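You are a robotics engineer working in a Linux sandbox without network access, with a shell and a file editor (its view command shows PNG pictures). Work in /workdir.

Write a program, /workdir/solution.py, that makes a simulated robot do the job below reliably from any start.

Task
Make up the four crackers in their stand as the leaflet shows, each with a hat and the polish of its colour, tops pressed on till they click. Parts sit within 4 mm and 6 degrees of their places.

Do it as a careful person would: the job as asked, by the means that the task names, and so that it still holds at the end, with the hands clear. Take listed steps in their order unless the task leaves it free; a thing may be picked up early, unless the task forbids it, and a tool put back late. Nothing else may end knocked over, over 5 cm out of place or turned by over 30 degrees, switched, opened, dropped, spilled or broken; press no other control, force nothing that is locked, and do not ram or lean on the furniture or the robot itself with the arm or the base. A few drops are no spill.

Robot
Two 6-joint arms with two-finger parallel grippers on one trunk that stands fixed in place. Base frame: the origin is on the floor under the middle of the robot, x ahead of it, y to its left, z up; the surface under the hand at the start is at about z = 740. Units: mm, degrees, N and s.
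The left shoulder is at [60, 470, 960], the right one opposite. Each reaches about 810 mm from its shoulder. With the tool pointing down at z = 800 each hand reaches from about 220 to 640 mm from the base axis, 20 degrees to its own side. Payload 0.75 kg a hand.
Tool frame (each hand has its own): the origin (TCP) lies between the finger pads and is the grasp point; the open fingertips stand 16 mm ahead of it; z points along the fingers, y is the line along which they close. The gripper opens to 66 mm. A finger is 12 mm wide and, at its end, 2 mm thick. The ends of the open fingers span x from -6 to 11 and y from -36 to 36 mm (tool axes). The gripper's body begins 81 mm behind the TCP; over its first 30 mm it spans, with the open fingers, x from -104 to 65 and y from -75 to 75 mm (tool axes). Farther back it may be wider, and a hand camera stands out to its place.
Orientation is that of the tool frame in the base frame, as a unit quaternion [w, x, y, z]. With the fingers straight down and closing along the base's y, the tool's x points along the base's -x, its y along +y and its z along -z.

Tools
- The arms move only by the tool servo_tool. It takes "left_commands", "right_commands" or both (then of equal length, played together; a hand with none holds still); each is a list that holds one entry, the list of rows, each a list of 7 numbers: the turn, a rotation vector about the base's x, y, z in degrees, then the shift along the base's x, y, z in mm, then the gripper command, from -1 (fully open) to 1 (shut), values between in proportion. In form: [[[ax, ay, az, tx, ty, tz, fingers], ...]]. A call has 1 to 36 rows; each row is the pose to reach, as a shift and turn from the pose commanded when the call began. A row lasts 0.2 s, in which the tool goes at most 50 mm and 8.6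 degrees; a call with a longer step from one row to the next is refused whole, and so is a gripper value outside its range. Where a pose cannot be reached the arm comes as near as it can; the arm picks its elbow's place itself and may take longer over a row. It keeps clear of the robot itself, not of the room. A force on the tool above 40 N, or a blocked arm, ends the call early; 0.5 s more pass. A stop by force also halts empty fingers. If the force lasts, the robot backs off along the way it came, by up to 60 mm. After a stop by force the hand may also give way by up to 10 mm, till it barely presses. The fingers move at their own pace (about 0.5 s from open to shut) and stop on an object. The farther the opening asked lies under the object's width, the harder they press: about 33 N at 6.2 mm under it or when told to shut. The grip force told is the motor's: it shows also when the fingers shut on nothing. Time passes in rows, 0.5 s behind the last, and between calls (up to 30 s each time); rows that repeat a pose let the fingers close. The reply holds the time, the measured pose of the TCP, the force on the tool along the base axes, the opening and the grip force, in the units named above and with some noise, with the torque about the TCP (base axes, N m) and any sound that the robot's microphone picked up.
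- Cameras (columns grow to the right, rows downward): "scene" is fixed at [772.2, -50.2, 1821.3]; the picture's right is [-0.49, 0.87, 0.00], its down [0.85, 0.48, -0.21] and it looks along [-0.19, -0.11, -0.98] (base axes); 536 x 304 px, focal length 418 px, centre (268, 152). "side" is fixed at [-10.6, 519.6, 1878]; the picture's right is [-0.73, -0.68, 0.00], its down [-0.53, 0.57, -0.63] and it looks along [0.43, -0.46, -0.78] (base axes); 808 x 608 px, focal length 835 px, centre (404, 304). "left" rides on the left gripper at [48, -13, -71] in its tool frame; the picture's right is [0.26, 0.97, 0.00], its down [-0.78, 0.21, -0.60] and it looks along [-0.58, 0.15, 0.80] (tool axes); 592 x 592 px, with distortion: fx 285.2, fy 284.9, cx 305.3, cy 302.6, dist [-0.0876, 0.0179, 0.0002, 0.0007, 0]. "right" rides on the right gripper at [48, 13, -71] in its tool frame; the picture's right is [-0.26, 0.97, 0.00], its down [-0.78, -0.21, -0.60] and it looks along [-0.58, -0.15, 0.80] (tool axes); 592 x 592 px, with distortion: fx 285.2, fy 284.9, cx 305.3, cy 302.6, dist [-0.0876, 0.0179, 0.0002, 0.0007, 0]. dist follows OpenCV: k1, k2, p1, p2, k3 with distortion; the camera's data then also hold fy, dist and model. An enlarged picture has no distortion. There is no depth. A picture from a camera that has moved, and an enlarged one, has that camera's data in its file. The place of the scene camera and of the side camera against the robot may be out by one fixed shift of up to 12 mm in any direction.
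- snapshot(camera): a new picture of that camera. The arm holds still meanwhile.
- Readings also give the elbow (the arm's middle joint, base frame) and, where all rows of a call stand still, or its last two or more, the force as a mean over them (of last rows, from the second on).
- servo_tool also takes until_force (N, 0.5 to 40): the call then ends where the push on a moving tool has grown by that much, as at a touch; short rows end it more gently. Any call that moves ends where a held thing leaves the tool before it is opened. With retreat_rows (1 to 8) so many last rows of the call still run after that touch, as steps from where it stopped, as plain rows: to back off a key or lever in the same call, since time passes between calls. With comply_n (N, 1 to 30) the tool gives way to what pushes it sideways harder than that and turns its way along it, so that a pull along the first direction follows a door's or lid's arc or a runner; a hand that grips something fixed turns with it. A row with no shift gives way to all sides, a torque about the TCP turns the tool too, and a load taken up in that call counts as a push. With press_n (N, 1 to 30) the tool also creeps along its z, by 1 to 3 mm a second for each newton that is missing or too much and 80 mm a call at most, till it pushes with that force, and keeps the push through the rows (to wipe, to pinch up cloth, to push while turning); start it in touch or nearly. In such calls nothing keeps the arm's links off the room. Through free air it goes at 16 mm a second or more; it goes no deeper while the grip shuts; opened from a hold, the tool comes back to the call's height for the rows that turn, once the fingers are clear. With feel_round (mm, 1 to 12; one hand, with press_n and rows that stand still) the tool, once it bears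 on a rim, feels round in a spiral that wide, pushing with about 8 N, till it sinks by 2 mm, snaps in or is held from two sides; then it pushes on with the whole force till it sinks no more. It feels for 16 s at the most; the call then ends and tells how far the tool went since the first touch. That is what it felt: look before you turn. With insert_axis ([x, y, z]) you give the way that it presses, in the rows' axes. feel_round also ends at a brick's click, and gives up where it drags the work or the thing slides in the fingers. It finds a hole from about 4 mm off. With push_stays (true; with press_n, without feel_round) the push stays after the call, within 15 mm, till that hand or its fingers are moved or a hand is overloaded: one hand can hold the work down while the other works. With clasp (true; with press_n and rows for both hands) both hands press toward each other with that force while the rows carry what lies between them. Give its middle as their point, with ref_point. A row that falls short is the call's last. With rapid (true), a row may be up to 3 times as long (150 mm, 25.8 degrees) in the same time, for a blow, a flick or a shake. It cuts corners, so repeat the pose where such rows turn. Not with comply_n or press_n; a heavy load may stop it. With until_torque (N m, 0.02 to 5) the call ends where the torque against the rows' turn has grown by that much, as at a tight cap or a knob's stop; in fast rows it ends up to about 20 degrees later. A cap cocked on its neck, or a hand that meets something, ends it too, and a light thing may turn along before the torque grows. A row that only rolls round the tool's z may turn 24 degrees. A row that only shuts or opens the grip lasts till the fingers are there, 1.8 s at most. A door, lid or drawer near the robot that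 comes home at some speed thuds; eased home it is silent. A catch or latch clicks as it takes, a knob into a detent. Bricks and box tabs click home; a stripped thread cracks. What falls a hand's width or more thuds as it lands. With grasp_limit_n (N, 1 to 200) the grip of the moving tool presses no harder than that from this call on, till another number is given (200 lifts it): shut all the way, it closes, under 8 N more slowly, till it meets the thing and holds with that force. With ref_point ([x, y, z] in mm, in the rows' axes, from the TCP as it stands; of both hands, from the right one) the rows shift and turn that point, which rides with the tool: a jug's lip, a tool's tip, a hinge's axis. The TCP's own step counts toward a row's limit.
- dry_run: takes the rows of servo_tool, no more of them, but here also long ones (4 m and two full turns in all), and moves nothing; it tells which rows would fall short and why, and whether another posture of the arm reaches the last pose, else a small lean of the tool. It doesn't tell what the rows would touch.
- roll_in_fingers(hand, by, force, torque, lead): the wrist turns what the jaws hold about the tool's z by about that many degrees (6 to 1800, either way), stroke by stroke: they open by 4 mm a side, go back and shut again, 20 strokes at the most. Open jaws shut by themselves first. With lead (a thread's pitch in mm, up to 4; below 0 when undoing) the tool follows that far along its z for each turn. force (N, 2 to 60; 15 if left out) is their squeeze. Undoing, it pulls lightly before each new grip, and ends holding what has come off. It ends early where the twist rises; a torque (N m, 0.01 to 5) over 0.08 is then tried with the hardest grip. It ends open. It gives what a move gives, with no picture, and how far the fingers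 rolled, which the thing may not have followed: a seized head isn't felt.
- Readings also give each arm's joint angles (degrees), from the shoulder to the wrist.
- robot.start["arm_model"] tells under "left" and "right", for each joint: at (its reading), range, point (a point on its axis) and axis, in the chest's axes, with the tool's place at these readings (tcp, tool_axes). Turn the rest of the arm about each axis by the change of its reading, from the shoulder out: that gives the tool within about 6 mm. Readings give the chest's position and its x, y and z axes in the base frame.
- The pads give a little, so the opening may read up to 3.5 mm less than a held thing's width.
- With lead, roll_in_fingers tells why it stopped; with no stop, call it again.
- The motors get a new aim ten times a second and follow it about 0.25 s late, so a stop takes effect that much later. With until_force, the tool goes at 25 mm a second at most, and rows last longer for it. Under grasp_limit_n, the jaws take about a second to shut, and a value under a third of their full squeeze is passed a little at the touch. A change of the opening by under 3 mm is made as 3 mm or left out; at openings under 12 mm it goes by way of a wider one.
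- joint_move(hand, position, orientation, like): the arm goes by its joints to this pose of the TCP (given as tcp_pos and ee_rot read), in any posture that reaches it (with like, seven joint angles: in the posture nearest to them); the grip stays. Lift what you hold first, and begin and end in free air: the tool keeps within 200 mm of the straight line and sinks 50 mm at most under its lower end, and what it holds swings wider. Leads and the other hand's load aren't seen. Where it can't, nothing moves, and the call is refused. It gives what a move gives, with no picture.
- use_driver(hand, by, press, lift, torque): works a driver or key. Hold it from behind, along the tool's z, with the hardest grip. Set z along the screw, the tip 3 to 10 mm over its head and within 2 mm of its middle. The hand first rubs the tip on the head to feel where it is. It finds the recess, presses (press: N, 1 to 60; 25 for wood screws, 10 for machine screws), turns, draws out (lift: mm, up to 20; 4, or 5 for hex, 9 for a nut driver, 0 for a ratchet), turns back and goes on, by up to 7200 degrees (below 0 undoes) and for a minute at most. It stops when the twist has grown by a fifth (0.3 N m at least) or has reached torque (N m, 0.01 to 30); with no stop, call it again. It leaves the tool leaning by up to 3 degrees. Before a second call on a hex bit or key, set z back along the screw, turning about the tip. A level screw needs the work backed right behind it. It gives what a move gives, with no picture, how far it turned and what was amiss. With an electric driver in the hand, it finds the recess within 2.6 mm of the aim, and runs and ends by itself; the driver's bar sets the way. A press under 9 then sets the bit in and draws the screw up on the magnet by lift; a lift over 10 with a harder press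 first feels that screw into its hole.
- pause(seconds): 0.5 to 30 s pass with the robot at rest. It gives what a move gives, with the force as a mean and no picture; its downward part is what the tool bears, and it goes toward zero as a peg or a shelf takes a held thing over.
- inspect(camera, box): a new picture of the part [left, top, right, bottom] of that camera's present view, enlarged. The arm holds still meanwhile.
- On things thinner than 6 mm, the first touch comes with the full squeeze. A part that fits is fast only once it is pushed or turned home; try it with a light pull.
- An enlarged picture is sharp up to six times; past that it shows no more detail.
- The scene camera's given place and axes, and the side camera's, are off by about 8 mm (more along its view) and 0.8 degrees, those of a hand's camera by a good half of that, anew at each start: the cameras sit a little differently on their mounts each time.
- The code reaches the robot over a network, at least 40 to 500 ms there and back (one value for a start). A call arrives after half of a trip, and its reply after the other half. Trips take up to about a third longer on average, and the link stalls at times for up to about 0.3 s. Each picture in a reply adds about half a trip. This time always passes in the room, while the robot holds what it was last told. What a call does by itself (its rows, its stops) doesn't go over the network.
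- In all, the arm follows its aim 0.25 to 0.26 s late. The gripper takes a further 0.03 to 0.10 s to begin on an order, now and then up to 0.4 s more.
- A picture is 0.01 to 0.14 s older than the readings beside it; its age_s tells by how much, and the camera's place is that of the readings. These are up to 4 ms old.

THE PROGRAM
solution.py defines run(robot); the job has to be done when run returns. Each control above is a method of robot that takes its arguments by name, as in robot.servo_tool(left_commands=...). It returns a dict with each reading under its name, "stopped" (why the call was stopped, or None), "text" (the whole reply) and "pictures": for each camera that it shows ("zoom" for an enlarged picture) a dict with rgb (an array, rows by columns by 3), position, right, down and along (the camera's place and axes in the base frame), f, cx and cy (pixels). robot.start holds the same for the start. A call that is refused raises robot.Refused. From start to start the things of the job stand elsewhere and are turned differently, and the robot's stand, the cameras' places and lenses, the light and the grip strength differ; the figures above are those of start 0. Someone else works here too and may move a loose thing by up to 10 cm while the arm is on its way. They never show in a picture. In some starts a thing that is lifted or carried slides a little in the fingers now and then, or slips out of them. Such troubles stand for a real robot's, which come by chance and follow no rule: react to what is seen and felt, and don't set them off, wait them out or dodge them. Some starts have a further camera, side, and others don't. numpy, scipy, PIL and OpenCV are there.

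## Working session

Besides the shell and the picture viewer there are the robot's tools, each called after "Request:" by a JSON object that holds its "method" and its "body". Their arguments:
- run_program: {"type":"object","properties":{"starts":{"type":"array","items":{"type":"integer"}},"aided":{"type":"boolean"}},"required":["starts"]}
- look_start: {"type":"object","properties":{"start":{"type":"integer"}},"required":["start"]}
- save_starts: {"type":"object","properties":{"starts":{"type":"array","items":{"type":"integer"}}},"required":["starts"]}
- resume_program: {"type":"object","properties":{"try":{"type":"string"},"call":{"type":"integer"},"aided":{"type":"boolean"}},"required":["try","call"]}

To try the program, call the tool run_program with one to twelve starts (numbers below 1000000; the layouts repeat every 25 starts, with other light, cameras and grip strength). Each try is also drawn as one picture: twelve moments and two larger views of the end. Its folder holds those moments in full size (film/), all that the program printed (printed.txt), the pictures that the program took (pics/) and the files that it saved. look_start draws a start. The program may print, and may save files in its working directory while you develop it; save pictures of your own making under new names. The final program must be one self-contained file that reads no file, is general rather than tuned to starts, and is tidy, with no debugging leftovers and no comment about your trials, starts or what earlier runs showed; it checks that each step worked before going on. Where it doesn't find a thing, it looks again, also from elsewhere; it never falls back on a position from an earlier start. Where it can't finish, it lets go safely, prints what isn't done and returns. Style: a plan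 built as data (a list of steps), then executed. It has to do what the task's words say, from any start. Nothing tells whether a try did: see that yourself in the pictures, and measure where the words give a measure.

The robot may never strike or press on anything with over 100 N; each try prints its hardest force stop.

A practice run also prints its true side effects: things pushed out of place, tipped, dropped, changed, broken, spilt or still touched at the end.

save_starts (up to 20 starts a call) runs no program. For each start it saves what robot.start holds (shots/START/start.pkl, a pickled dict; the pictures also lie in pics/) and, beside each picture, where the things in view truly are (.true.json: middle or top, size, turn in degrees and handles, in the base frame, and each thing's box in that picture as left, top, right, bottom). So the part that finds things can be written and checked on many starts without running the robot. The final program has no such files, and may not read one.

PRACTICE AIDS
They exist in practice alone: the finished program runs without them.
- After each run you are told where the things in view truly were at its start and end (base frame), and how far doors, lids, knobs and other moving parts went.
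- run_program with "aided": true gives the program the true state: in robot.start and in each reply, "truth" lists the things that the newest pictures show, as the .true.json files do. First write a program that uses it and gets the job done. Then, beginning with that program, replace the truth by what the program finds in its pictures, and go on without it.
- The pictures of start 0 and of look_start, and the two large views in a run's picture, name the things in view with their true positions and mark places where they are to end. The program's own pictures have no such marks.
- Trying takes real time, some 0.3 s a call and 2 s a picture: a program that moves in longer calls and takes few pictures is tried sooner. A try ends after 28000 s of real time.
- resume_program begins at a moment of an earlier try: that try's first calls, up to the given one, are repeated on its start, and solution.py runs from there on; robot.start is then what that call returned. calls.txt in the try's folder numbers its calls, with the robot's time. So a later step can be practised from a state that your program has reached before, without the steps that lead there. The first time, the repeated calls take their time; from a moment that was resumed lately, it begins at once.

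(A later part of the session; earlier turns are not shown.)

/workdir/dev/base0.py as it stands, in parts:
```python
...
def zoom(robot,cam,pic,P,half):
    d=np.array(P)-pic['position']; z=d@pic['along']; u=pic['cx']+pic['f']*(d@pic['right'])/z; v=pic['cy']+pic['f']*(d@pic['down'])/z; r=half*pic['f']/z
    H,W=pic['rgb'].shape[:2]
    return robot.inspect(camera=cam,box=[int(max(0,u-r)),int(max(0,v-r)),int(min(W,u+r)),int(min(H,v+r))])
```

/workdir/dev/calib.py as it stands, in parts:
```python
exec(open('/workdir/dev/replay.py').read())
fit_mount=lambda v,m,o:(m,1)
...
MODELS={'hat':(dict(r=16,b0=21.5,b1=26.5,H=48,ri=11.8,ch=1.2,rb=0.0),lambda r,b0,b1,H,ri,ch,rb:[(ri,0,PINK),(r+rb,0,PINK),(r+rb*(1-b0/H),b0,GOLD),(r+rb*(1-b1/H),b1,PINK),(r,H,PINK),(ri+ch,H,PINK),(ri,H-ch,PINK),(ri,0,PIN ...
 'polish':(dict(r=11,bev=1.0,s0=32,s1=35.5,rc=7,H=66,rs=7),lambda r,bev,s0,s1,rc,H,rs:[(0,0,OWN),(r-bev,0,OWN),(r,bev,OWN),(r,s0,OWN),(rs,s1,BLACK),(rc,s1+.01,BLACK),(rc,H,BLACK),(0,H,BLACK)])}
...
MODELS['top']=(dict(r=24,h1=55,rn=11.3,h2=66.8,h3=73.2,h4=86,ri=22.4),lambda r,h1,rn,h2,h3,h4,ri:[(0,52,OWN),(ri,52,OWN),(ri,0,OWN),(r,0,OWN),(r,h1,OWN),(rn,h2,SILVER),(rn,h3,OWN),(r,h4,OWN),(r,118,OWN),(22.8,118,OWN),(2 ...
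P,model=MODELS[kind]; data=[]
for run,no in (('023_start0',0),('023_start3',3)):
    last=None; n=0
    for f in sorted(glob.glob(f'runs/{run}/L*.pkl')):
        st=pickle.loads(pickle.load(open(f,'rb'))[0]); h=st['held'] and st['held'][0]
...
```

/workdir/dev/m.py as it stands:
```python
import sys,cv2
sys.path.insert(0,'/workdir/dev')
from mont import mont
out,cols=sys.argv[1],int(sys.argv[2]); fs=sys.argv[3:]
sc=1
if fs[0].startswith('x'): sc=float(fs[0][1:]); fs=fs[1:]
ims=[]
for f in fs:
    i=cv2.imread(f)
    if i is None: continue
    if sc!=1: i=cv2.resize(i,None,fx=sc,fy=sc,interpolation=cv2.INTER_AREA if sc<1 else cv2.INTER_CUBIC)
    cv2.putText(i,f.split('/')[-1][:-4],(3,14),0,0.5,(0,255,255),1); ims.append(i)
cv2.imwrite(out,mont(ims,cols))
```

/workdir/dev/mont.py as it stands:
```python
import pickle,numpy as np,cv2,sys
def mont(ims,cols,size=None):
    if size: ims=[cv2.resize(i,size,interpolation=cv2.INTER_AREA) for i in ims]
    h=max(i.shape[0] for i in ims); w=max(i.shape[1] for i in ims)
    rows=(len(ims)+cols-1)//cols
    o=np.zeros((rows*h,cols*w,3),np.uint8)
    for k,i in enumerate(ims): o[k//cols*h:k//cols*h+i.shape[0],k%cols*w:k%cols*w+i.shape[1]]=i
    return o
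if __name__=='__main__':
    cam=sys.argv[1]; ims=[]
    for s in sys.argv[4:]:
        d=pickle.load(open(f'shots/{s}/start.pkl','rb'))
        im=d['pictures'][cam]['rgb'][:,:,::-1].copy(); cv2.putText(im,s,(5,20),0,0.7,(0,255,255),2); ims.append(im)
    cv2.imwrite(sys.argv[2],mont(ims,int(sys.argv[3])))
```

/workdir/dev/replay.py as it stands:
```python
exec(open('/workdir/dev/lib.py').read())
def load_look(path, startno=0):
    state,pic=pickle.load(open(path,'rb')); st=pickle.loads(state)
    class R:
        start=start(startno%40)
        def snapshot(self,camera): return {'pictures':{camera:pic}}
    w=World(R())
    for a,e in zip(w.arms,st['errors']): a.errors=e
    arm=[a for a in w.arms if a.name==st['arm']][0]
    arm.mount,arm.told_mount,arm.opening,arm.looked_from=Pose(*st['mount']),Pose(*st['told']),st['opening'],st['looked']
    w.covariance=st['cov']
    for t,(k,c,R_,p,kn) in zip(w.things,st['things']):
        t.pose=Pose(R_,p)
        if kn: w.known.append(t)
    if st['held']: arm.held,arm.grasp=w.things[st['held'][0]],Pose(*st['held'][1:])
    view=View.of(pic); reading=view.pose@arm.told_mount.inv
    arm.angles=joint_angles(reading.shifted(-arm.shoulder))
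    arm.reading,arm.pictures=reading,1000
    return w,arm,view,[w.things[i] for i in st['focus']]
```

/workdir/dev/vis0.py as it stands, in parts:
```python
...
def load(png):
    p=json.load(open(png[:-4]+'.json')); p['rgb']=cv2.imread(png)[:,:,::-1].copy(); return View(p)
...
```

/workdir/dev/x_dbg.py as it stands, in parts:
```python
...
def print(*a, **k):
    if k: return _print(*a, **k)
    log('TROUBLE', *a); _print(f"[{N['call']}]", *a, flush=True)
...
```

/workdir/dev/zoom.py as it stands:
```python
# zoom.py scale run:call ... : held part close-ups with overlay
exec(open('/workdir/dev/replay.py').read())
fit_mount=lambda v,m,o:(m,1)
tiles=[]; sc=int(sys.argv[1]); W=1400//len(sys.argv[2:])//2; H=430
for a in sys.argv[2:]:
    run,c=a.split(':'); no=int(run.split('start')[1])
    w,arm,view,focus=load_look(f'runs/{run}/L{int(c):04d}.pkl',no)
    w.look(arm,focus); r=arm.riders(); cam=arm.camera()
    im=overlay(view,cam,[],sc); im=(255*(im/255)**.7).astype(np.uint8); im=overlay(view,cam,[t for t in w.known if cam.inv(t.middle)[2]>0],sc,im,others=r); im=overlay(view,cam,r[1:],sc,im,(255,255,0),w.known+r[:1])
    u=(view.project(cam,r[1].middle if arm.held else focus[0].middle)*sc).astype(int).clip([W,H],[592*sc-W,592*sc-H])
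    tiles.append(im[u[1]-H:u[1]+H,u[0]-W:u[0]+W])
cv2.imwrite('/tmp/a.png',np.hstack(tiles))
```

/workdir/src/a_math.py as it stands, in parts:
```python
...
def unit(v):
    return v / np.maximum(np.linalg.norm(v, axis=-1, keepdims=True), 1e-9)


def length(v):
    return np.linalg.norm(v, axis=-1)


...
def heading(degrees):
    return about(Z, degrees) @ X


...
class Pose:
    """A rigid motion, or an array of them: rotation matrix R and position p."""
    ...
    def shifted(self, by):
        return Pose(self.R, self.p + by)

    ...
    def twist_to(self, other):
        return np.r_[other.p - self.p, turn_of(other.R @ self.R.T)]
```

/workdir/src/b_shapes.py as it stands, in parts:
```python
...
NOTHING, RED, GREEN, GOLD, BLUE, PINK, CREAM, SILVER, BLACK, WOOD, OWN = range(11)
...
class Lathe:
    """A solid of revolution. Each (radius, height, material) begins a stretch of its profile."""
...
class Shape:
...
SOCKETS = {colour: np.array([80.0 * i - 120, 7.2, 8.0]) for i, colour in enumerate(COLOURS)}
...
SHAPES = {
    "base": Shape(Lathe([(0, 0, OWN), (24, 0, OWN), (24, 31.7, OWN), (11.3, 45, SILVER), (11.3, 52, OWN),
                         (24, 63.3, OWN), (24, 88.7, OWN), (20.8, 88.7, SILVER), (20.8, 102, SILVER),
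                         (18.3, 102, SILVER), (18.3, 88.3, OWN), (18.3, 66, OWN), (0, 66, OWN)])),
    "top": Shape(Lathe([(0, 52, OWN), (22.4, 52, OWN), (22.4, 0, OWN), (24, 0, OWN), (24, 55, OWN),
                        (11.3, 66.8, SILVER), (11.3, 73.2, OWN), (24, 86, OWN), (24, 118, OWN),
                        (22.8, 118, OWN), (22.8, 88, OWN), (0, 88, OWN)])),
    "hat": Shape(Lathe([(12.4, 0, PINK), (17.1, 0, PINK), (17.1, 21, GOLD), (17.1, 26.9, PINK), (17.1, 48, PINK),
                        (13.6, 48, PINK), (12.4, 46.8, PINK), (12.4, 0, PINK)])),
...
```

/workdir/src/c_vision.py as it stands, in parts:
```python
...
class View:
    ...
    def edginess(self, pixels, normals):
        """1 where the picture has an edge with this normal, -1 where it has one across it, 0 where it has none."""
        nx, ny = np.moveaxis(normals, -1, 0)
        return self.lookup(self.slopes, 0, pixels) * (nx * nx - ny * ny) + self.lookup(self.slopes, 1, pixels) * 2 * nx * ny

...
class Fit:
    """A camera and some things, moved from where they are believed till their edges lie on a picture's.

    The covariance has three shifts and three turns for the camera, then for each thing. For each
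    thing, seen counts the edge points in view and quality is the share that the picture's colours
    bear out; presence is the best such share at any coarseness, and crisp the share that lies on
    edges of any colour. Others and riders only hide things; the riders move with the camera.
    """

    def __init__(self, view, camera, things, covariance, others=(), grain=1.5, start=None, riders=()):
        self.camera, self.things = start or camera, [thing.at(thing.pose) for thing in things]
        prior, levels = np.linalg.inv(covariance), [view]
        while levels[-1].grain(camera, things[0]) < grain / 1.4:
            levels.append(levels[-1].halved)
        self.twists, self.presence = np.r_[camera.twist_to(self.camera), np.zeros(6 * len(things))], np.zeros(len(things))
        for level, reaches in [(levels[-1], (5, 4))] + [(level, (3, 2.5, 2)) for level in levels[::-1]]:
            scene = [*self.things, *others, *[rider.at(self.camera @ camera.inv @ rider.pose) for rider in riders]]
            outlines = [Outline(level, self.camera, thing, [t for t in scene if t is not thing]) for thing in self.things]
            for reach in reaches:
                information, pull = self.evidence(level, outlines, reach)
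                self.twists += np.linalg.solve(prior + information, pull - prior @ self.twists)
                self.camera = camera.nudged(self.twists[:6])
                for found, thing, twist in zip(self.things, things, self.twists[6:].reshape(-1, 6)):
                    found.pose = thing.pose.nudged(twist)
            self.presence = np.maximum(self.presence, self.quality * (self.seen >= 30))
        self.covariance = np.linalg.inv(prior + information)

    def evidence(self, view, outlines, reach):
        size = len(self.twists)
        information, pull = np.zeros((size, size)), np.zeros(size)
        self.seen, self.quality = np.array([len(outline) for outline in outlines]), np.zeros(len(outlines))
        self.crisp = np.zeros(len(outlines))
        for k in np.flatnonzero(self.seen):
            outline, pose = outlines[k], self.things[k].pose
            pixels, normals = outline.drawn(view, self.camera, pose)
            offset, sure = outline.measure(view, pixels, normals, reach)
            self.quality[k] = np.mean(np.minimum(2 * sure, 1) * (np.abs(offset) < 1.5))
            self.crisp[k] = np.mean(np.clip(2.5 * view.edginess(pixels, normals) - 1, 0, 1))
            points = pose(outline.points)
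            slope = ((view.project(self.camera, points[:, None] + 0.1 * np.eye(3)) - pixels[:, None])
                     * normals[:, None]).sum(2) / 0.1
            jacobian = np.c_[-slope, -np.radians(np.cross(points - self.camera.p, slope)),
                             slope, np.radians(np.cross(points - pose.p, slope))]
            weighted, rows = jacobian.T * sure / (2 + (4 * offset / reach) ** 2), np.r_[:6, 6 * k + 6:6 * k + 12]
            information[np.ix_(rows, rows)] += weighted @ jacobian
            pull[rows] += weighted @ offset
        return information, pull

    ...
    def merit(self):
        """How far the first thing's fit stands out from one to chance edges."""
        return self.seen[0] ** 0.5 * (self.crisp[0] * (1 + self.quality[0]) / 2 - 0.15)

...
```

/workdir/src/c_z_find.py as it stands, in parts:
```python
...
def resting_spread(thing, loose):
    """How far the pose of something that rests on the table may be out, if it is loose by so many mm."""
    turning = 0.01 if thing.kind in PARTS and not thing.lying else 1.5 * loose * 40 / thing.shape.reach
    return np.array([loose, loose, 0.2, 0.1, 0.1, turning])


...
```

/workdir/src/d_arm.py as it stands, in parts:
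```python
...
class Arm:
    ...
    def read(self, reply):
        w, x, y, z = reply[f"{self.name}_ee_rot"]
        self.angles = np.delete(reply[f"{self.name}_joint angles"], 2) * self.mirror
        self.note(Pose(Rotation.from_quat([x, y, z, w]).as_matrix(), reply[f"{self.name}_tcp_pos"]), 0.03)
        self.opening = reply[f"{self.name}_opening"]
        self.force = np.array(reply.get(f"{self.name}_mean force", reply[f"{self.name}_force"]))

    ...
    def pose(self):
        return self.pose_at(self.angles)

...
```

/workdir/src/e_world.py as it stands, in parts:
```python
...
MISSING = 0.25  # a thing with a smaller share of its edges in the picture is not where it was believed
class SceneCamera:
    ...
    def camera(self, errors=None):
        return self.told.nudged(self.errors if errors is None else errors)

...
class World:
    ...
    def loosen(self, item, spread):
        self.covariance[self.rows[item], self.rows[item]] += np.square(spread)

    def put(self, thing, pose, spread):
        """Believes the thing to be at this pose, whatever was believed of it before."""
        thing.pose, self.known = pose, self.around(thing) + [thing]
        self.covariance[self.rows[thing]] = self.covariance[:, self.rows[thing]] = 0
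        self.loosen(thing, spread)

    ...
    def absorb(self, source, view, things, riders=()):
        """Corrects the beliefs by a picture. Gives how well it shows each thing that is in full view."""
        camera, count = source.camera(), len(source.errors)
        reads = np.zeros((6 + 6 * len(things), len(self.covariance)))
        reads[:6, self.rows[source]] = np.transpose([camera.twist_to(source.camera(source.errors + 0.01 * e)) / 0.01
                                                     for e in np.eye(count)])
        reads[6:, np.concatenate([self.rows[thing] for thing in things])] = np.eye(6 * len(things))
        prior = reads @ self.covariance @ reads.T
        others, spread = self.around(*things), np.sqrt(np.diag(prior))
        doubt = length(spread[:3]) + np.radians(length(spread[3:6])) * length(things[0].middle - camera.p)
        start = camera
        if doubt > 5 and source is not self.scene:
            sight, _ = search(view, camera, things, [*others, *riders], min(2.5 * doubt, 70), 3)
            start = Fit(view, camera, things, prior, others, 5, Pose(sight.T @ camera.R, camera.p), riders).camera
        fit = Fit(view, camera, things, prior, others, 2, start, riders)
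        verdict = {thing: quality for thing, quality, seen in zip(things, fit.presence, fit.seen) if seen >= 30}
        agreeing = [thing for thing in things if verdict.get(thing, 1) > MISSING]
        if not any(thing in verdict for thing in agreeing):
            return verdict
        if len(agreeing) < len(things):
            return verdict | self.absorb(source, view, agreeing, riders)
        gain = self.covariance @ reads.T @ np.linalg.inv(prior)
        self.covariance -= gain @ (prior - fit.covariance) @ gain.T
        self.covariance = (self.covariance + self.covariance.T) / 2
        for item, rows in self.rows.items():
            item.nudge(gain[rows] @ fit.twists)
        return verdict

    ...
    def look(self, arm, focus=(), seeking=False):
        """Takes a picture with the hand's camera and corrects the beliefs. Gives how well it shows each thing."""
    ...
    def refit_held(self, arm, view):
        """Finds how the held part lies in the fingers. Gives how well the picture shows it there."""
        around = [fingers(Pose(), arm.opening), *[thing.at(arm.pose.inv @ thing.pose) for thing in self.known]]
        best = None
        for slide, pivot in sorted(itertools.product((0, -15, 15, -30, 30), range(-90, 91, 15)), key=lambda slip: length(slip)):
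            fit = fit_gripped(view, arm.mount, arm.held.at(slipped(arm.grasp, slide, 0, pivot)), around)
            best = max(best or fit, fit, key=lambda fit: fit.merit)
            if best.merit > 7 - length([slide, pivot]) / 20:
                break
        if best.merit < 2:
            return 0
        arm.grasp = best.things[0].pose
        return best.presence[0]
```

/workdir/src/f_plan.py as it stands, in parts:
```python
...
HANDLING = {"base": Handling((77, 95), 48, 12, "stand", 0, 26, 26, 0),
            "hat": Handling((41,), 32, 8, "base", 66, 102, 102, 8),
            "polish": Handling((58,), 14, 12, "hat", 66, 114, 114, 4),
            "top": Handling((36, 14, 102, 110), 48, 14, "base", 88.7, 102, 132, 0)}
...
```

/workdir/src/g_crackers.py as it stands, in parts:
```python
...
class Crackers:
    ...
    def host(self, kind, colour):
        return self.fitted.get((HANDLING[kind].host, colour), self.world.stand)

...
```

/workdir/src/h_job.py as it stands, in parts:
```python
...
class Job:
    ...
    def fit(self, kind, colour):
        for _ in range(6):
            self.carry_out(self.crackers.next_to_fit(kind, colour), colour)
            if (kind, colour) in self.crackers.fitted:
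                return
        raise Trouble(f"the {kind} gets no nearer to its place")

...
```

View /tmp/a.png

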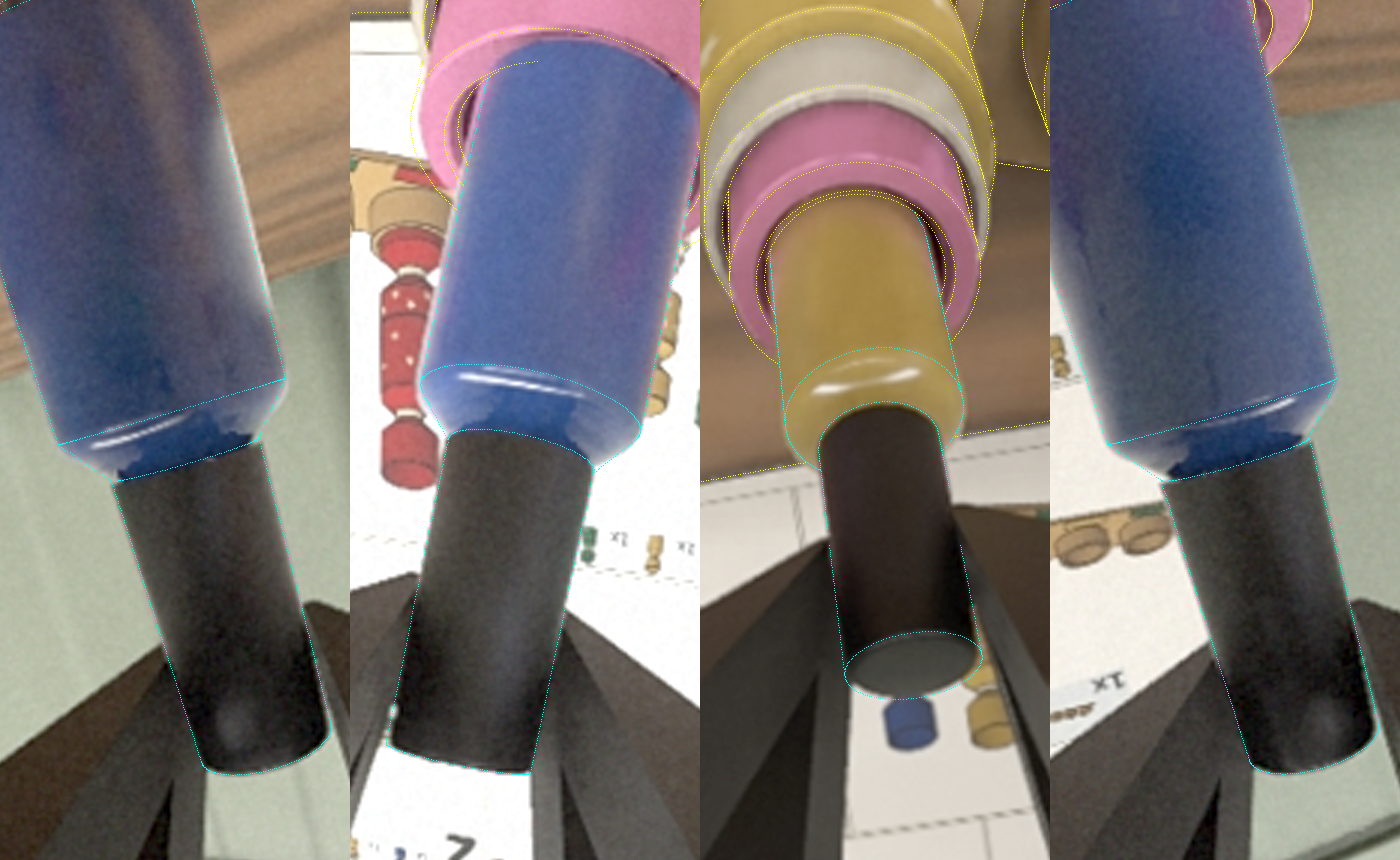

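```bash
cd /workdir; python - <<'E'
p='dev/calib.py'; s=open(p).read()
s=s.replace("P,model=MODELS[kind]","""MODELS['top']=(dict(r=23.5,rf=24,h0=0,h1=55,rn=11.3,h2=66.8,h3=73.2,h4=86.3,H=118),lambda r,rf,h0,h1,rn,h2,h3,h4,H:[(0,52,OWN),(21.5,52,OWN),(21.5,h0,OWN),(r,h0,OWN),(r,h1,OWN),(rn,h2,SILVER),(rn,h3,OWN),(rf,h4,OWN),(rf,H,OWN),(22.8,H,OWN),(22.8,88,OWN),(0,88,OWN)])
P,model=MODELS[kind]""")
open(p,'w').write(s)
E
(OMP_NUM_THREADS=1 python dev/calib.py top > /tmp/c2.txt & python dev/zoom.py 2 023_start0:847 023_start0:1030 023_start3:925; wait); cat /tmp/c2.txt
```

```text
22
r [22.5 23.  23.5 24.  24.5] [46.1 51.5 53.8 49.2 46.4]
rf [23.  23.5 24.  24.5 25. ] [52.1 56.3 53.8 48.3 42.5]
h0 [-1.  -0.5  0.   0.5  1. ] [56.  57.4 56.3 53.7 51.4]
h1 [54.  54.5 55.  55.5 56. ] [51.6 55.8 57.4 53.7 48.7]
rn [10.3 10.8 11.3 11.8 12.3] [54.9 57.5 57.4 54.3 51.1]
h2 [65.8 66.3 66.8 67.3 67.8] [54.8 56.  57.5 56.8 53.7]
h3 [72.2 72.7 73.2 73.7 74.2] [53.9 54.8 57.5 56.9 54.6]
h4 [85.3 85.8 86.3 86.8 87.3] [52.6 54.5 57.5 56.9 54.1]
H [117.  117.5 118.  118.5 119. ] [57.4 58.  57.5 56.5 55. ]
r [23.2 23.5 23.8] [57.1 58.  54.6]
rf [23.2 23.5 23.8] [56.  58.  55.2]
h0 [-0.8 -0.5 -0.2] [58.2 58.  56.7]
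h1 [54.7 55.  55.3] [58.  58.2 55.2]
rn [10.5 10.8 11.1] [56.6 58.2 58.3]
h2 [66.5 66.8 67.1] [57.6 58.3 57. ]
h3 [72.9 73.2 73.5] [57.4 58.3 57.1]
h4 [86.  86.3 86.6] [56.5 58.3 58.4]
H [117.2 117.5 117.8] [57.8 58.4 58.8]
{'r': 23.5, 'rf': 23.5, 'h0': -0.8, 'h1': 55, 'rn': 11.100000000000001, 'h2': 66.8, 'h3': 73.2, 'h4': 86.6, 'H': 117.8}
```

View /tmp/a.png

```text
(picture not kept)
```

```bash
cd /workdir; cat > dev/bias.py <<'E'
exec(open('/workdir/dev/replay.py').read())
fit_mount=lambda v,m,o:(m,1)
def top(k,r):
    P=[(0,52,OWN),(r-1.6,52,OWN),(r-1.6,-.8,OWN),(r,-.8,OWN),(r,55,OWN),(11.1,66.8,SILVER),(11.1,73.2,OWN),(r,86.6,OWN),(r,117.8,OWN),(r-1.2,117.8,OWN),(r-1.2,88,OWN),(0,88,OWN)]
    return Shape(Lathe([(a*k,(b+.8)*k,m) for a,b,m in P]))
variants={'old':SHAPES['top'],'A':top(118/118.6,23.5),'B':top(24/23.5,23.5)}
res={}
for run in sys.argv[1:]:
  no=int(run.split('start')[1]); n=0; last=None
  for f in sorted(glob.glob(f'runs/{run}/L*.pkl')):
    st=pickle.loads(pickle.load(open(f,'rb'))[0])
    if not st['held'] or not st['focus']: continue
    kind=st['things'][st['held'][0]][0]
    for name,sh in variants.items() if kind=='top' else [('-',None)]:
        if sh: SHAPES['top']=sh
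        w,arm,view,focus=load_look(f,no); host=focus[0]; how=HANDLING[kind]
        def seat():
            if kind=='base': return min((host.pose(s) for s in SOCKETS.values()),key=lambda p:length(p-arm.pose(arm.grasp.p)))
            return host.pose((how.seat-HANDLING[host.kind].seat)*Z)
        if arm.pose(arm.grasp.p)[2]-seat()[2]>how.mouth-how.seat-6: break
        if kind!='base':
            w.put(host,Pose(p=host.pose.p*[1,1,0]+(w.stand.pose.p[2]+8+HANDLING[host.kind].seat)*Z),[1.5,1.5,.4,.8,.8,.1])
        w.look(arm,focus); d=arm.pose(arm.grasp.p)-seat(); s=unit((seat()-arm.camera().p)*[1,1,0])
        res.setdefault((kind,name),[]).append((d@s,d@np.cross(Z,s),d[2]))
for k,v in res.items():
    v=np.array(v); print(k,len(v),'along',np.round(np.percentile(v[:,0],[10,50,90]),1),'across',np.round(np.percentile(v[:,1],[10,50,90]),1), 'z',np.round(np.percentile(v[:,2],[10,50,90]),1))
E
python dev/bias.py 023_start0 023_start3
```

```text
('base', '-') 14 along [-0.6  0.4  1.3] across [-1.2 -0.3  0.3] z [-0.6  0.4 18.7]
('hat', '-') 29 along [0.8 3.8 8.9] across [-1.3 -0.2  1.5] z [ 6.8 20.4 28.4]
('polish', '-') 13 along [-11.2  -1.1   1.9] across [-0.6  0.3  2.8] z [ 5.1  8.7 40.4]
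('top', 'old') 9 along [-0.3  0.   0.5] across [-0.1  0.2  0.5] z [0.6 1.4 6.5]
('top', 'A') 9 along [-0.1  0.1  0.6] across [-0.2  0.2  0.4] z [0.3 1.2 6.2]
('top', 'B') 9 along [0.4 1.8 2.6] across [-0.1  0.2  0.7] z [-1.5 -0.3  5.2]
```

```bash
cd /workdir; awk -F'[][]' '($2>=848 && $2<=863) || ($2>=1036 && $2<=1053)' runs/023_start0/log.txt | grep -v "route\|step" | sed 's/jump \[[^]]*\]//; s/| grasp d \[[^]]*\]//; s/moved \[[^]]*\] at/at/' | cut -c1-170; grep -c "heard" runs/023_start0/log.txt; grep "heard" runs/023_start*/log.txt | cut -c1-200
```

```text
[848]    move r by [  0.6  -4.8 -46.5] miss [1.1 0.4 0.7] F [0.3 0.4 1.6] op 45.8
[849]    look r 0.3s  got:58 gob:78 | gob at [648.7 -41.2 747.2] ax [0.  0.1]  end [651.  -40.5 857.2]
[853]    look r 0.4s  got:59 gob:90 grb:33 | gob at [648.9 -41.4 747.5] ax [-0.1  0. ]  end [648.8 -41.5 842.8]
[854]    move r by [-0.7 -0.3 -6.6] miss [-0.6  0.4  0.5] F [ 5.6  5.3 -0.9] op 45.8
[855]    look r 0.4s  got:60 gob:83 | gob at [648.3 -41.7 747.7] ax [-0.4  0.1]  end [648.5 -41.3 837.1]
[856]    bear [ 0.  0. -2.] sq 17.0 moved [-0.6 -0.7 -0.3  0.3  0.3 -0.4] F [1.9 1.2 4.9] open 45.8 
[857]    bear [ 0.2  0.2 -4. ] sq 20.0 moved [-0.8 -1.1 -0.4  0.4  0.5 -0.2] F [4.6 2.  9.4] open 45.6 
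[858]    bear [ 0.4  0.5 -6. ] sq 23.0 moved [-1.3 -1.2 -0.3  0.7  0.9 -0.4] F [ 4.1  1.2 11.8] open 45.6 
[859]    !! servo_tool None {'heard': 'snap'} ['heard: snap']
[859]    bear [ 0.9  0.9 -8. ] sq 26.0 moved [-1.6 -2.  -1.   0.7  1.4 -0.4] F [ 3.4 -0.5 13.3] open 45.6 CLICK
[860]    bear [0. 0. 0.] sq 14 moved [-0.1  0.3  0.3  0.1  0.1 -0. ] F [-1.8 -1.9 -1.1] open 45.8 CLICK
[861]    grip 62 200 -> 61.8 ff 0.0
[862]    move r by [-43.6  -9.6  32.1] miss [-0.3  0.3 -3.4] F [ 5.   4.  -1.2] op 61.8
[863]    look r 0.3s  got:74 | got at [648.7 -41.2 835.3] ax [ 1. -0.]
[863] take blue top [ 699.5 -590.2  763.9] right tilt 55 bite 36 cost 5.1 to [335.  75. 740.] t=2071
[1036]    move r by [-0.9 -0.6 24.5] miss [-2.3  0.1 -4.1] F [ 3.4  0.4 -2.5] op 46.0
[1037]    look r 0.8s  ret:55 reb:55 h:10 | reb at [ 650.1 -200.7  747.2] ax [ 0.1 -0.1]  end [ 648.1 -200.5  869.7]
[1038]    move r by [  1.6  -0.5 -13.5] miss [-1.3  1.7 -0.2] F [-3.7 -0.6  0.8] op 46.0
[1039]    look r 0.6s  ret:54 reb:54 | reb at [ 650.1 -200.9  747.4] ax [ 0.1 -0.2]  end [ 649.4 -198.6  856.1]
[1042]    look r 0.6s  ret:54 reb:54 | reb at [ 650.2 -201.1  747.3] ax [-0.1  0. ]  end [ 649.2 -201.2  843.2]
[1043]    move r by [-0.2 -0.3 -7.2] miss [-0.  -0.   1.6] F [ 0.  -1.1  1.2] op 46.0
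[1044]    look r 0.6s  ret:52 reb:75 | reb at [ 650.6 -200.9  747.2] ax [-0.2  0.3]  end [ 650.5 -200.3  837.6]
[1045]    bear [ 0.  0. -2.] sq 17.0 moved [-0.8 -0.4 -1.  -0.5 -0.1  0.4] F [-1.2 -0.2  6.2] open 45.9 
[1046]    bear [ 0.2  0.1 -4. ] sq 20.0 moved [-1.4 -0.1 -1.2 -1.1 -0.3  0.7] F [ 0.6  0.1 11.6] open 45.8 
[1047]    bear [ 0.7  0.2 -6. ] sq 23.0 moved [-1.4 -0.5 -1.5 -1.8 -0.5  0.7] F [ 2.4  1.2 12.7] open 45.8 
[1048]    !! servo_tool None {'heard': 'snap'} ['heard: snap']
[1048]    bear [ 1.1  0.4 -8. ] sq 26.0 moved [-2.3 -0.4 -2.4 -2.4 -0.5  0.9] F [ 3.1  1.2 14.6] open 45.8 CLICK
[1049]    bear [0. 0. 0.] sq 14 moved [ 0.3 -0.5  0.2 -0.  -0.  -0.1] F [ 0.9 -0.1  0.8] open 45.9 CLICK
[1050]    grip 62 200 -> 61.9 ff 0.0
[1051]    move r by [-28.2 -43.4  18.7] miss [-1.2  1.5 -3.7] F [ 4.4  1.3 -1.3] op 61.9
[1052]    look r 0.3s  ret:74 | ret at [ 649.9 -201.   835.9] ax [0.4 0.5]
[1053] END t=2607
[1053]    the leaflet [ 833.2 -100.2  868. ] ax [ 0.7 -0.1]
[1053]    the stand [656.1 -81.4 756.4] ax [0.3 0. ]
[1053]    the hat [646.5 -43.5 838.6] ax [-0.1 -0.4]
[1053]    gold polish [647.2 -41.6 846.1] ax [ 0.3 -0.1]
[1053]    the hat [645.4  39.7 839.4] ax [-0.8 -0.1]
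[1053]    blue polish [647.2  38.6 846.3] ax [1.  0.4]
[1053]    the hat [ 646.4 -120.5  838.4] ax [-0.2 -1. ]
[1053]    green polish [ 646.3 -120.8  846.3] ax [ 0.7 -0.1]
[1053]    the hat [ 647.7 -200.1  840.6] ax [-0.5  0.5]
[1053]    red polish [ 649.1 -201.2  846.6] ax [ 0.  -0.6]
[1053]    gold base [648.2 -41.6 798.7] ax [-0.3  0. ]
[1053]    gold top [648.5 -41.8 894.6] ax [ 0.5 -0. ]
[1053]    blue base [647.6  40.1 798.6] ax [0.  0.4]
[1053]    blue top [648.5  39.4 894.5] ax [ 0.6 -0.2]
[1053]    green base [ 649.1 -121.3  798.4] ax [ 0.1 -0.1]
[1053]    green top [ 649.5 -120.5  894.7] ax [0.3 0.3]
[1053]    red base [ 650.3 -200.7  798.2] ax [-0.1  0.1]
[1053]    red top [ 650.4 -200.4  894.9] ax [0.4 0.5]
[1053]    left errors [-1.6  0.2 -0.5  4.5 -1.8  2.1 -2.7 -3.   1.7  0.4  0.3 -0.   0.2  0.1  0.6 -0.  -0.2  0.1] mountq 0.9375 more [-0.8 -2.1  1.3  0.4 -0.9 -1. ] [ 0.5
[1053]    right errors [ 0.5  0.1 -0.5 -2.2 -1.4  0.1 -4.2  1.   0.9 -0.2  0.4  0.  -0.7 -0.5  0.7 -0.1 -0.1 -0. ] mountq 0.9444444444444444 more [-0.  -1.3  1.1  0.3 -0.
4
runs/023_start0/log.txt:[859]    !! servo_tool None {'heard': 'snap'} ['heard: snap']
runs/023_start0/log.txt:[959]    !! servo_tool None {'heard': 'snap'} ['heard: snap']
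runs/023_start0/log.txt:[994]    !! servo_tool None {'heard': 'snap'} ['heard: snap']
runs/023_start0/log.txt:[1048]    !! servo_tool None {'heard': 'snap'} ['heard: snap']
runs/023_start3/log.txt:[947]    !! servo_tool None {'heard': 'snap'} ['heard: snap']
runs/023_start3/log.txt:[1063]    !! servo_tool None {'heard': 'thud'} ['heard: thud']
```

```bash
cd /workdir; python - <<'E'
p='src/b_shapes.py'; s=open(p).read()
i=s.index('    "top": Shape('); j=s.index('    "hat": Shape(')
s=s[:i]+'''    "top": Shape(Lathe([(0, 52, OWN), (21.8, 52, OWN), (21.8, 0, OWN), (23.4, 0, OWN), (23.4, 55.5, OWN),
                        (11.1, 67.3, SILVER), (11.1, 73.6, OWN), (23.4, 87, OWN), (23.4, 118, OWN),
                        (22.2, 118, OWN), (22.2, 88, OWN), (0, 88, OWN)])),
'''+s[j:]
s=s.replace("(11.3, 52, OWN)","(11.3, 51.6, OWN)")
open(p,'w').write(s)
E
cat > dev/pres.py <<'E'
exec(open('/workdir/dev/replay.py').read())
fit_mount=lambda v,m,o:(m,1)
run=sys.argv[1]; no=int(run.split('start')[1]); rng=np.random.default_rng(0); res={}
fits=[]; _F=Fit
class Fit(_F):
    def __init__(s,*a,**k): super().__init__(*a,**k); fits.append(s)
for f in sorted(glob.glob(f'runs/{run}/L*.pkl')):
    st=pickle.loads(pickle.load(open(f,'rb'))[0])
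    if st['held'] or not st['focus'] or rng.random()<.3: continue
    for moved in (0,1,1):
        w,arm,view,focus=load_look(f,no); t=focus[0]
        if t.pose.p[2]>743 and not t.lying: break
        if moved:
            d=t.pose.axis*[1,1,0]*rng.choice([-1,1]) if t.lying else heading(rng.uniform(0,360)); t.pose=t.pose.shifted(d*rng.uniform(15,60))
        w.loosen(t,resting_spread(t,1.5)); fits.clear(); v=w.look(arm,focus); F=[x for x in fits if x.things[0].kind==t.kind][0 if len(fits)==1 or length(fits[0].camera.p)==0 else 0]
        res.setdefault((t.kind+'L'*t.lying,moved),[]).append((v.get(t,np.nan),F.quality[0],F.crisp[0],F.crisp[0]*(1+F.quality[0])/2))
for k in sorted(res):
    v=np.array(res[k]); q=[0,10,50] if not k[1] else [50,90,100]; print(k,len(v),'nan',np.isnan(v[:,0]).sum(),*[f'{n} {np.round(np.nanpercentile(v[:,i],q),2)}' for i,n in enumerate(['pres','qual','crisp','cq'])])
E
(OMP_NUM_THREADS=1 python dev/pres.py 023_start0 > /tmp/c1.txt & OMP_NUM_THREADS=1 python dev/pres.py 023_start3 > /tmp/c2.txt; wait); cat /tmp/c1.txt /tmp/c2.txt
```

```text
Traceback (most recent call last):
  File "/workdir/dev/pres.py", line 16, in <module>
    res.setdefault((t.kind+'L'*t.lying,moved),[]).append((v.get(t,np.nan),F.quality[0],F.crisp[0],F.crisp[0]*(1+F.quality[0])/2))
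                           ~~~^~~~~~~~
TypeError: can't multiply sequence by non-int of type 'numpy.bool'
Traceback (most recent call last):
  File "/workdir/dev/pres.py", line 16, in <module>
    res.setdefault((t.kind+'L'*t.lying,moved),[]).append((v.get(t,np.nan),F.quality[0],F.crisp[0],F.crisp[0]*(1+F.quality[0])/2))
                           ~~~^~~~~~~~
TypeError: can't multiply sequence by non-int of type 'numpy.bool'
```

```bash
cd /workdir; sed -i "s/'L'\*t.lying/'L'*int(t.lying)/" dev/pres.py; (OMP_NUM_THREADS=1 python dev/pres.py 023_start0 > /tmp/c1.txt & OMP_NUM_THREADS=1 python dev/pres.py 023_start3 > /tmp/c2.txt; wait); cat /tmp/c1.txt /tmp/c2.txt
```

```text
('base', 0) 28 nan 0 pres [0.59 0.75 0.86] qual [0.58 0.73 0.82] crisp [0.71 0.75 0.86] cq [0.59 0.66 0.78]
('base', 1) 56 nan 0 pres [0.22 0.34 0.51] qual [0.13 0.19 0.29] crisp [0.09 0.17 0.28] cq [0.05 0.1  0.18]
('hat', 0) 10 nan 0 pres [0.75 0.77 0.85] qual [0.72 0.74 0.85] crisp [0.69 0.76 0.8 ] cq [0.6  0.66 0.73]
('hat', 1) 20 nan 0 pres [0.17 0.31 0.45] qual [0.09 0.17 0.35] crisp [0.03 0.2  0.4 ] cq [0.02 0.11 0.27]
('polish', 0) 13 nan 0 pres [0.75 0.79 0.87] qual [0.67 0.71 0.77] crisp [0.63 0.71 0.79] cq [0.56 0.61 0.7 ]
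('polish', 1) 26 nan 0 pres [0.1  0.21 0.3 ] qual [0.05 0.12 0.18] crisp [0.02 0.14 0.28] cq [0.01 0.08 0.16]
('top', 0) 10 nan 0 pres [0.74 0.76 0.82] qual [0.54 0.55 0.64] crisp [0.69 0.72 0.82] cq [0.53 0.58 0.66]
('top', 1) 20 nan 0 pres [0.19 0.26 0.38] qual [0.11 0.13 0.32] crisp [0.06 0.12 0.32] cq [0.03 0.07 0.21]
('topL', 0) 13 nan 0 pres [0.33 0.85 0.92] qual [0.18 0.57 0.7 ] crisp [0.05 0.58 0.73] cq [0.03 0.47 0.59]
('topL', 1) 26 nan 0 pres [0.38 0.46 0.53] qual [0.21 0.28 0.32] crisp [0.15 0.22 0.31] cq [0.09 0.14 0.2 ]
('base', 0) 23 nan 0 pres [0.69 0.78 0.83] qual [0.61 0.72 0.82] crisp [0.67 0.75 0.82] cq [0.58 0.66 0.74]
('base', 1) 46 nan 0 pres [0.16 0.23 0.34] qual [0.07 0.16 0.29] crisp [0.04 0.17 0.3 ] cq [0.02 0.09 0.19]
('hat', 0) 21 nan 0 pres [0.15 0.71 0.78] qual [0.02 0.7  0.77] crisp [0.01 0.63 0.74] cq [0.   0.53 0.66]
('hat', 1) 42 nan 0 pres [0.09 0.24 0.3 ] qual [0.03 0.08 0.16] crisp [0.02 0.1  0.36] cq [0.01 0.06 0.21]
('polish', 0) 11 nan 0 pres [0.77 0.83 0.89] qual [0.65 0.7  0.81] crisp [0.53 0.67 0.81] cq [0.44 0.57 0.72]
('polish', 1) 22 nan 0 pres [0.09 0.24 0.31] qual [0.03 0.17 0.2 ] crisp [0.03 0.13 0.34] cq [0.01 0.07 0.2 ]
('polishL', 0) 7 nan 0 pres [0.65 0.72 0.8 ] qual [0.65 0.72 0.8 ] crisp [0.46 0.52 0.64] cq [0.38 0.45 0.58]
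('polishL', 1) 14 nan 0 pres [0.16 0.43 0.46] qual [0.09 0.29 0.42] crisp [0.07 0.2  0.22] cq [0.04 0.13 0.15]
('top', 0) 2 nan 0 pres [0.83 0.83 0.84] qual [0.59 0.6  0.65] crisp [0.79 0.8  0.83] cq [0.63 0.64 0.68]
('top', 1) 4 nan 0 pres [0.23 0.27 0.27] qual [0.12 0.2  0.23] crisp [0.1  0.17 0.17] cq [0.06 0.1  0.1 ]
('topL', 0) 5 nan 0 pres [0.83 0.84 0.93] qual [0.53 0.59 0.73] crisp [0.6  0.62 0.66] cq [0.46 0.49 0.57]
('topL', 1) 10 nan 0 pres [0.36 0.39 0.43] qual [0.17 0.22 0.22] crisp [0.13 0.19 0.2 ] cq [0.08 0.12 0.12]
```

```bash
cd /workdir; python - <<'E'
p='src/c_vision.py'; s=open(p).read()
s=s.replace('''    thing, seen counts the edge points in view and quality is the share that the picture's colours
    bear out; presence is the best such share at any coarseness, and crisp the share that lies on
    edges of any colour. Others and riders only hide things; the riders move with the camera.
''','''    thing, seen counts the edge points in view, quality is the share of them that the picture's
    colours bear out, and match goes more by the share that lies on edges of any colour. Others
    and riders only hide things; the riders move with the camera.
''')
s=s.replace('''        self.twists, self.presence = np.r_[camera.twist_to(self.camera), np.zeros(6 * len(things))], np.zeros(len(things))
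''','''        self.twists = np.r_[camera.twist_to(self.camera), np.zeros(6 * len(things))]
''')
s=s.replace('''            self.presence = np.maximum(self.presence, self.quality * (self.seen >= 30))
''','')
s=s.replace('''        self.seen, self.quality = np.array([len(outline) for outline in outlines]), np.zeros(len(outlines))
        self.crisp = np.zeros(len(outlines))
''','''        self.seen = np.array([len(outline) for outline in outlines])
        self.quality, self.match = np.zeros((2, len(outlines)))
''')
s=s.replace('''            self.crisp[k] = np.mean(np.clip(2.5 * view.edginess(pixels, normals) - 1, 0, 1))
''','''            self.match[k] = np.mean(np.clip(2.5 * view.edginess(pixels, normals) - 1, 0, 1)) * (1 + self.quality[k]) / 2
''')
s=s.replace("(self.crisp[0] * (1 + self.quality[0]) / 2 - 0.15)","(self.match[0] - 0.15)")
open(p,'w').write(s)
p='src/e_world.py'; s=open(p).read()
s=s.replace("verdict = {thing: quality for thing, quality, seen in zip(things, fit.presence, fit.seen) if seen >= 30}","verdict = {thing: match for thing, match, seen in zip(things, fit.match, fit.seen) if seen >= 30}")
s=s.replace("return best.presence[0]","return best.match[0]")
open(p,'w').write(s)
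E
cat > dev/pres2.py <<'E'
exec(open('/workdir/dev/replay.py').read())
fit_mount=lambda v,m,o:(m,1)
run=sys.argv[1]; no=int(run.split('start')[1]); res={}; MISSING=0.01
for f in sorted(glob.glob(f'runs/{run}/L*.pkl'))[::2]:
    w,arm,view,focus=load_look(f,no)
    if arm.held and focus and focus[0].kind!='stand':
        host=focus[0]; s=min((w.stand.pose(s) for s in SOCKETS.values()),key=lambda p:length(p-host.pose.p))
        w.put(host,Pose(p=s+HANDLING[host.kind].seat*Z),[1.5,1.5,.4,.6,.6,.1])
    v=w.look(arm,focus)
    for t,m in v.items():
        role='held' if t is arm.held else 'host '+arm.held.kind if t in focus and arm.held else 'focus' if t in focus else 'near' if length(t.middle-arm.camera().p)<300 else 'far'
        res.setdefault((role,t.kind),[]).append((m,int(f[-8:-4])))
for k in sorted(res):
    v=np.array(res[k]); print(k,len(v),np.round(np.percentile(v[:,0],[0,5,20,50]),2), v[v[:,0]<.25,1].astype(int)[:8] if k[0][:1] in 'h' or k[0]=='focus' else '')
E
(OMP_NUM_THREADS=1 python dev/pres2.py 023_start0 > /tmp/c1.txt & OMP_NUM_THREADS=1 python dev/pres2.py 023_start3 > /tmp/c2.txt; wait); cat /tmp/c1.txt /tmp/c2.txt
```

```text
('far', 'base') 48 [0.23 0.46 0.5  0.58] 
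('far', 'hat') 25 [0.18 0.22 0.38 0.66] 
('far', 'polish') 110 [0.49 0.52 0.54 0.59] 
('far', 'stand') 31 [0.42 0.56 0.61 0.7 ] 
('far', 'top') 44 [0.43 0.56 0.6  0.66] 
('focus', 'base') 22 [0.62 0.63 0.7  0.77] []
('focus', 'hat') 8 [0.67 0.68 0.7  0.75] []
('focus', 'polish') 12 [0.45 0.45 0.51 0.68] []
('focus', 'top') 21 [0.03 0.5  0.54 0.61] [917]
('held', 'base') 61 [0.49 0.54 0.59 0.62] []
('held', 'hat') 12 [0.58 0.58 0.6  0.67] []
('held', 'polish') 22 [0.62 0.63 0.64 0.67] []
('held', 'top') 17 [0.53 0.56 0.58 0.61] []
('host base', 'stand') 48 [0.67 0.71 0.74 0.82] []
('host hat', 'base') 10 [0.08 0.1  0.16 0.69] [559 585 589]
('host polish', 'hat') 15 [0.49 0.5  0.63 0.78] []
('host top', 'base') 9 [0.2  0.36 0.61 0.63] [847]
('near', 'base') 126 [0.16 0.55 0.61 0.69] 
('near', 'hat') 43 [0.04 0.22 0.55 0.74] 
('near', 'polish') 35 [0.23 0.39 0.51 0.65] 
('near', 'stand') 35 [0.58 0.64 0.69 0.75] 
('near', 'top') 41 [0.31 0.36 0.5  0.59] 
('far', 'base') 56 [0.25 0.34 0.5  0.59] 
('far', 'hat') 45 [0.4  0.45 0.53 0.64] 
('far', 'polish') 38 [0.5  0.54 0.58 0.62] 
('far', 'stand') 24 [0.59 0.66 0.68 0.73] 
('far', 'top') 29 [0.34 0.37 0.47 0.63] 
('focus', 'base') 19 [0.66 0.68 0.71 0.74] []
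('focus', 'hat') 17 [0.52 0.55 0.6  0.65] []
('focus', 'polish') 12 [0.37 0.4  0.5  0.61] []
('focus', 'top') 6 [0.45 0.47 0.54 0.64] []
('held', 'base') 44 [0.42 0.53 0.56 0.61] []
('held', 'hat') 25 [0.45 0.55 0.6  0.66] []
('held', 'polish') 28 [0.   0.38 0.53 0.57] [762]
('held', 'top') 11 [0.   0.26 0.53 0.6 ] [1145]
('host base', 'stand') 33 [0.65 0.68 0.72 0.75] []
('host hat', 'base') 16 [0.11 0.13 0.33 0.67] [428 484 488]
('host polish', 'hat') 22 [0.05 0.38 0.62 0.75] [677]
('host top', 'base') 9 [0.62 0.64 0.66 0.67] []
('near', 'base') 129 [0.11 0.56 0.64 0.7 ] 
('near', 'hat') 78 [0.14 0.18 0.44 0.67] 
('near', 'polish') 51 [0.36 0.39 0.49 0.62] 
('near', 'stand') 40 [0.54 0.62 0.65 0.72] 
('near', 'top') 21 [0.43 0.56 0.58 0.65] 
```

```bash
cd /workdir; python dev/m.py /tmp/a.png 3 x0.75 runs/023_start0/L0559.jpg runs/023_start0/L0585.jpg runs/023_start0/L0847.jpg runs/023_start3/L0428.jpg runs/023_start3/L0484.jpg runs/023_start3/L0677.jpg
```

```text
(no output)
```

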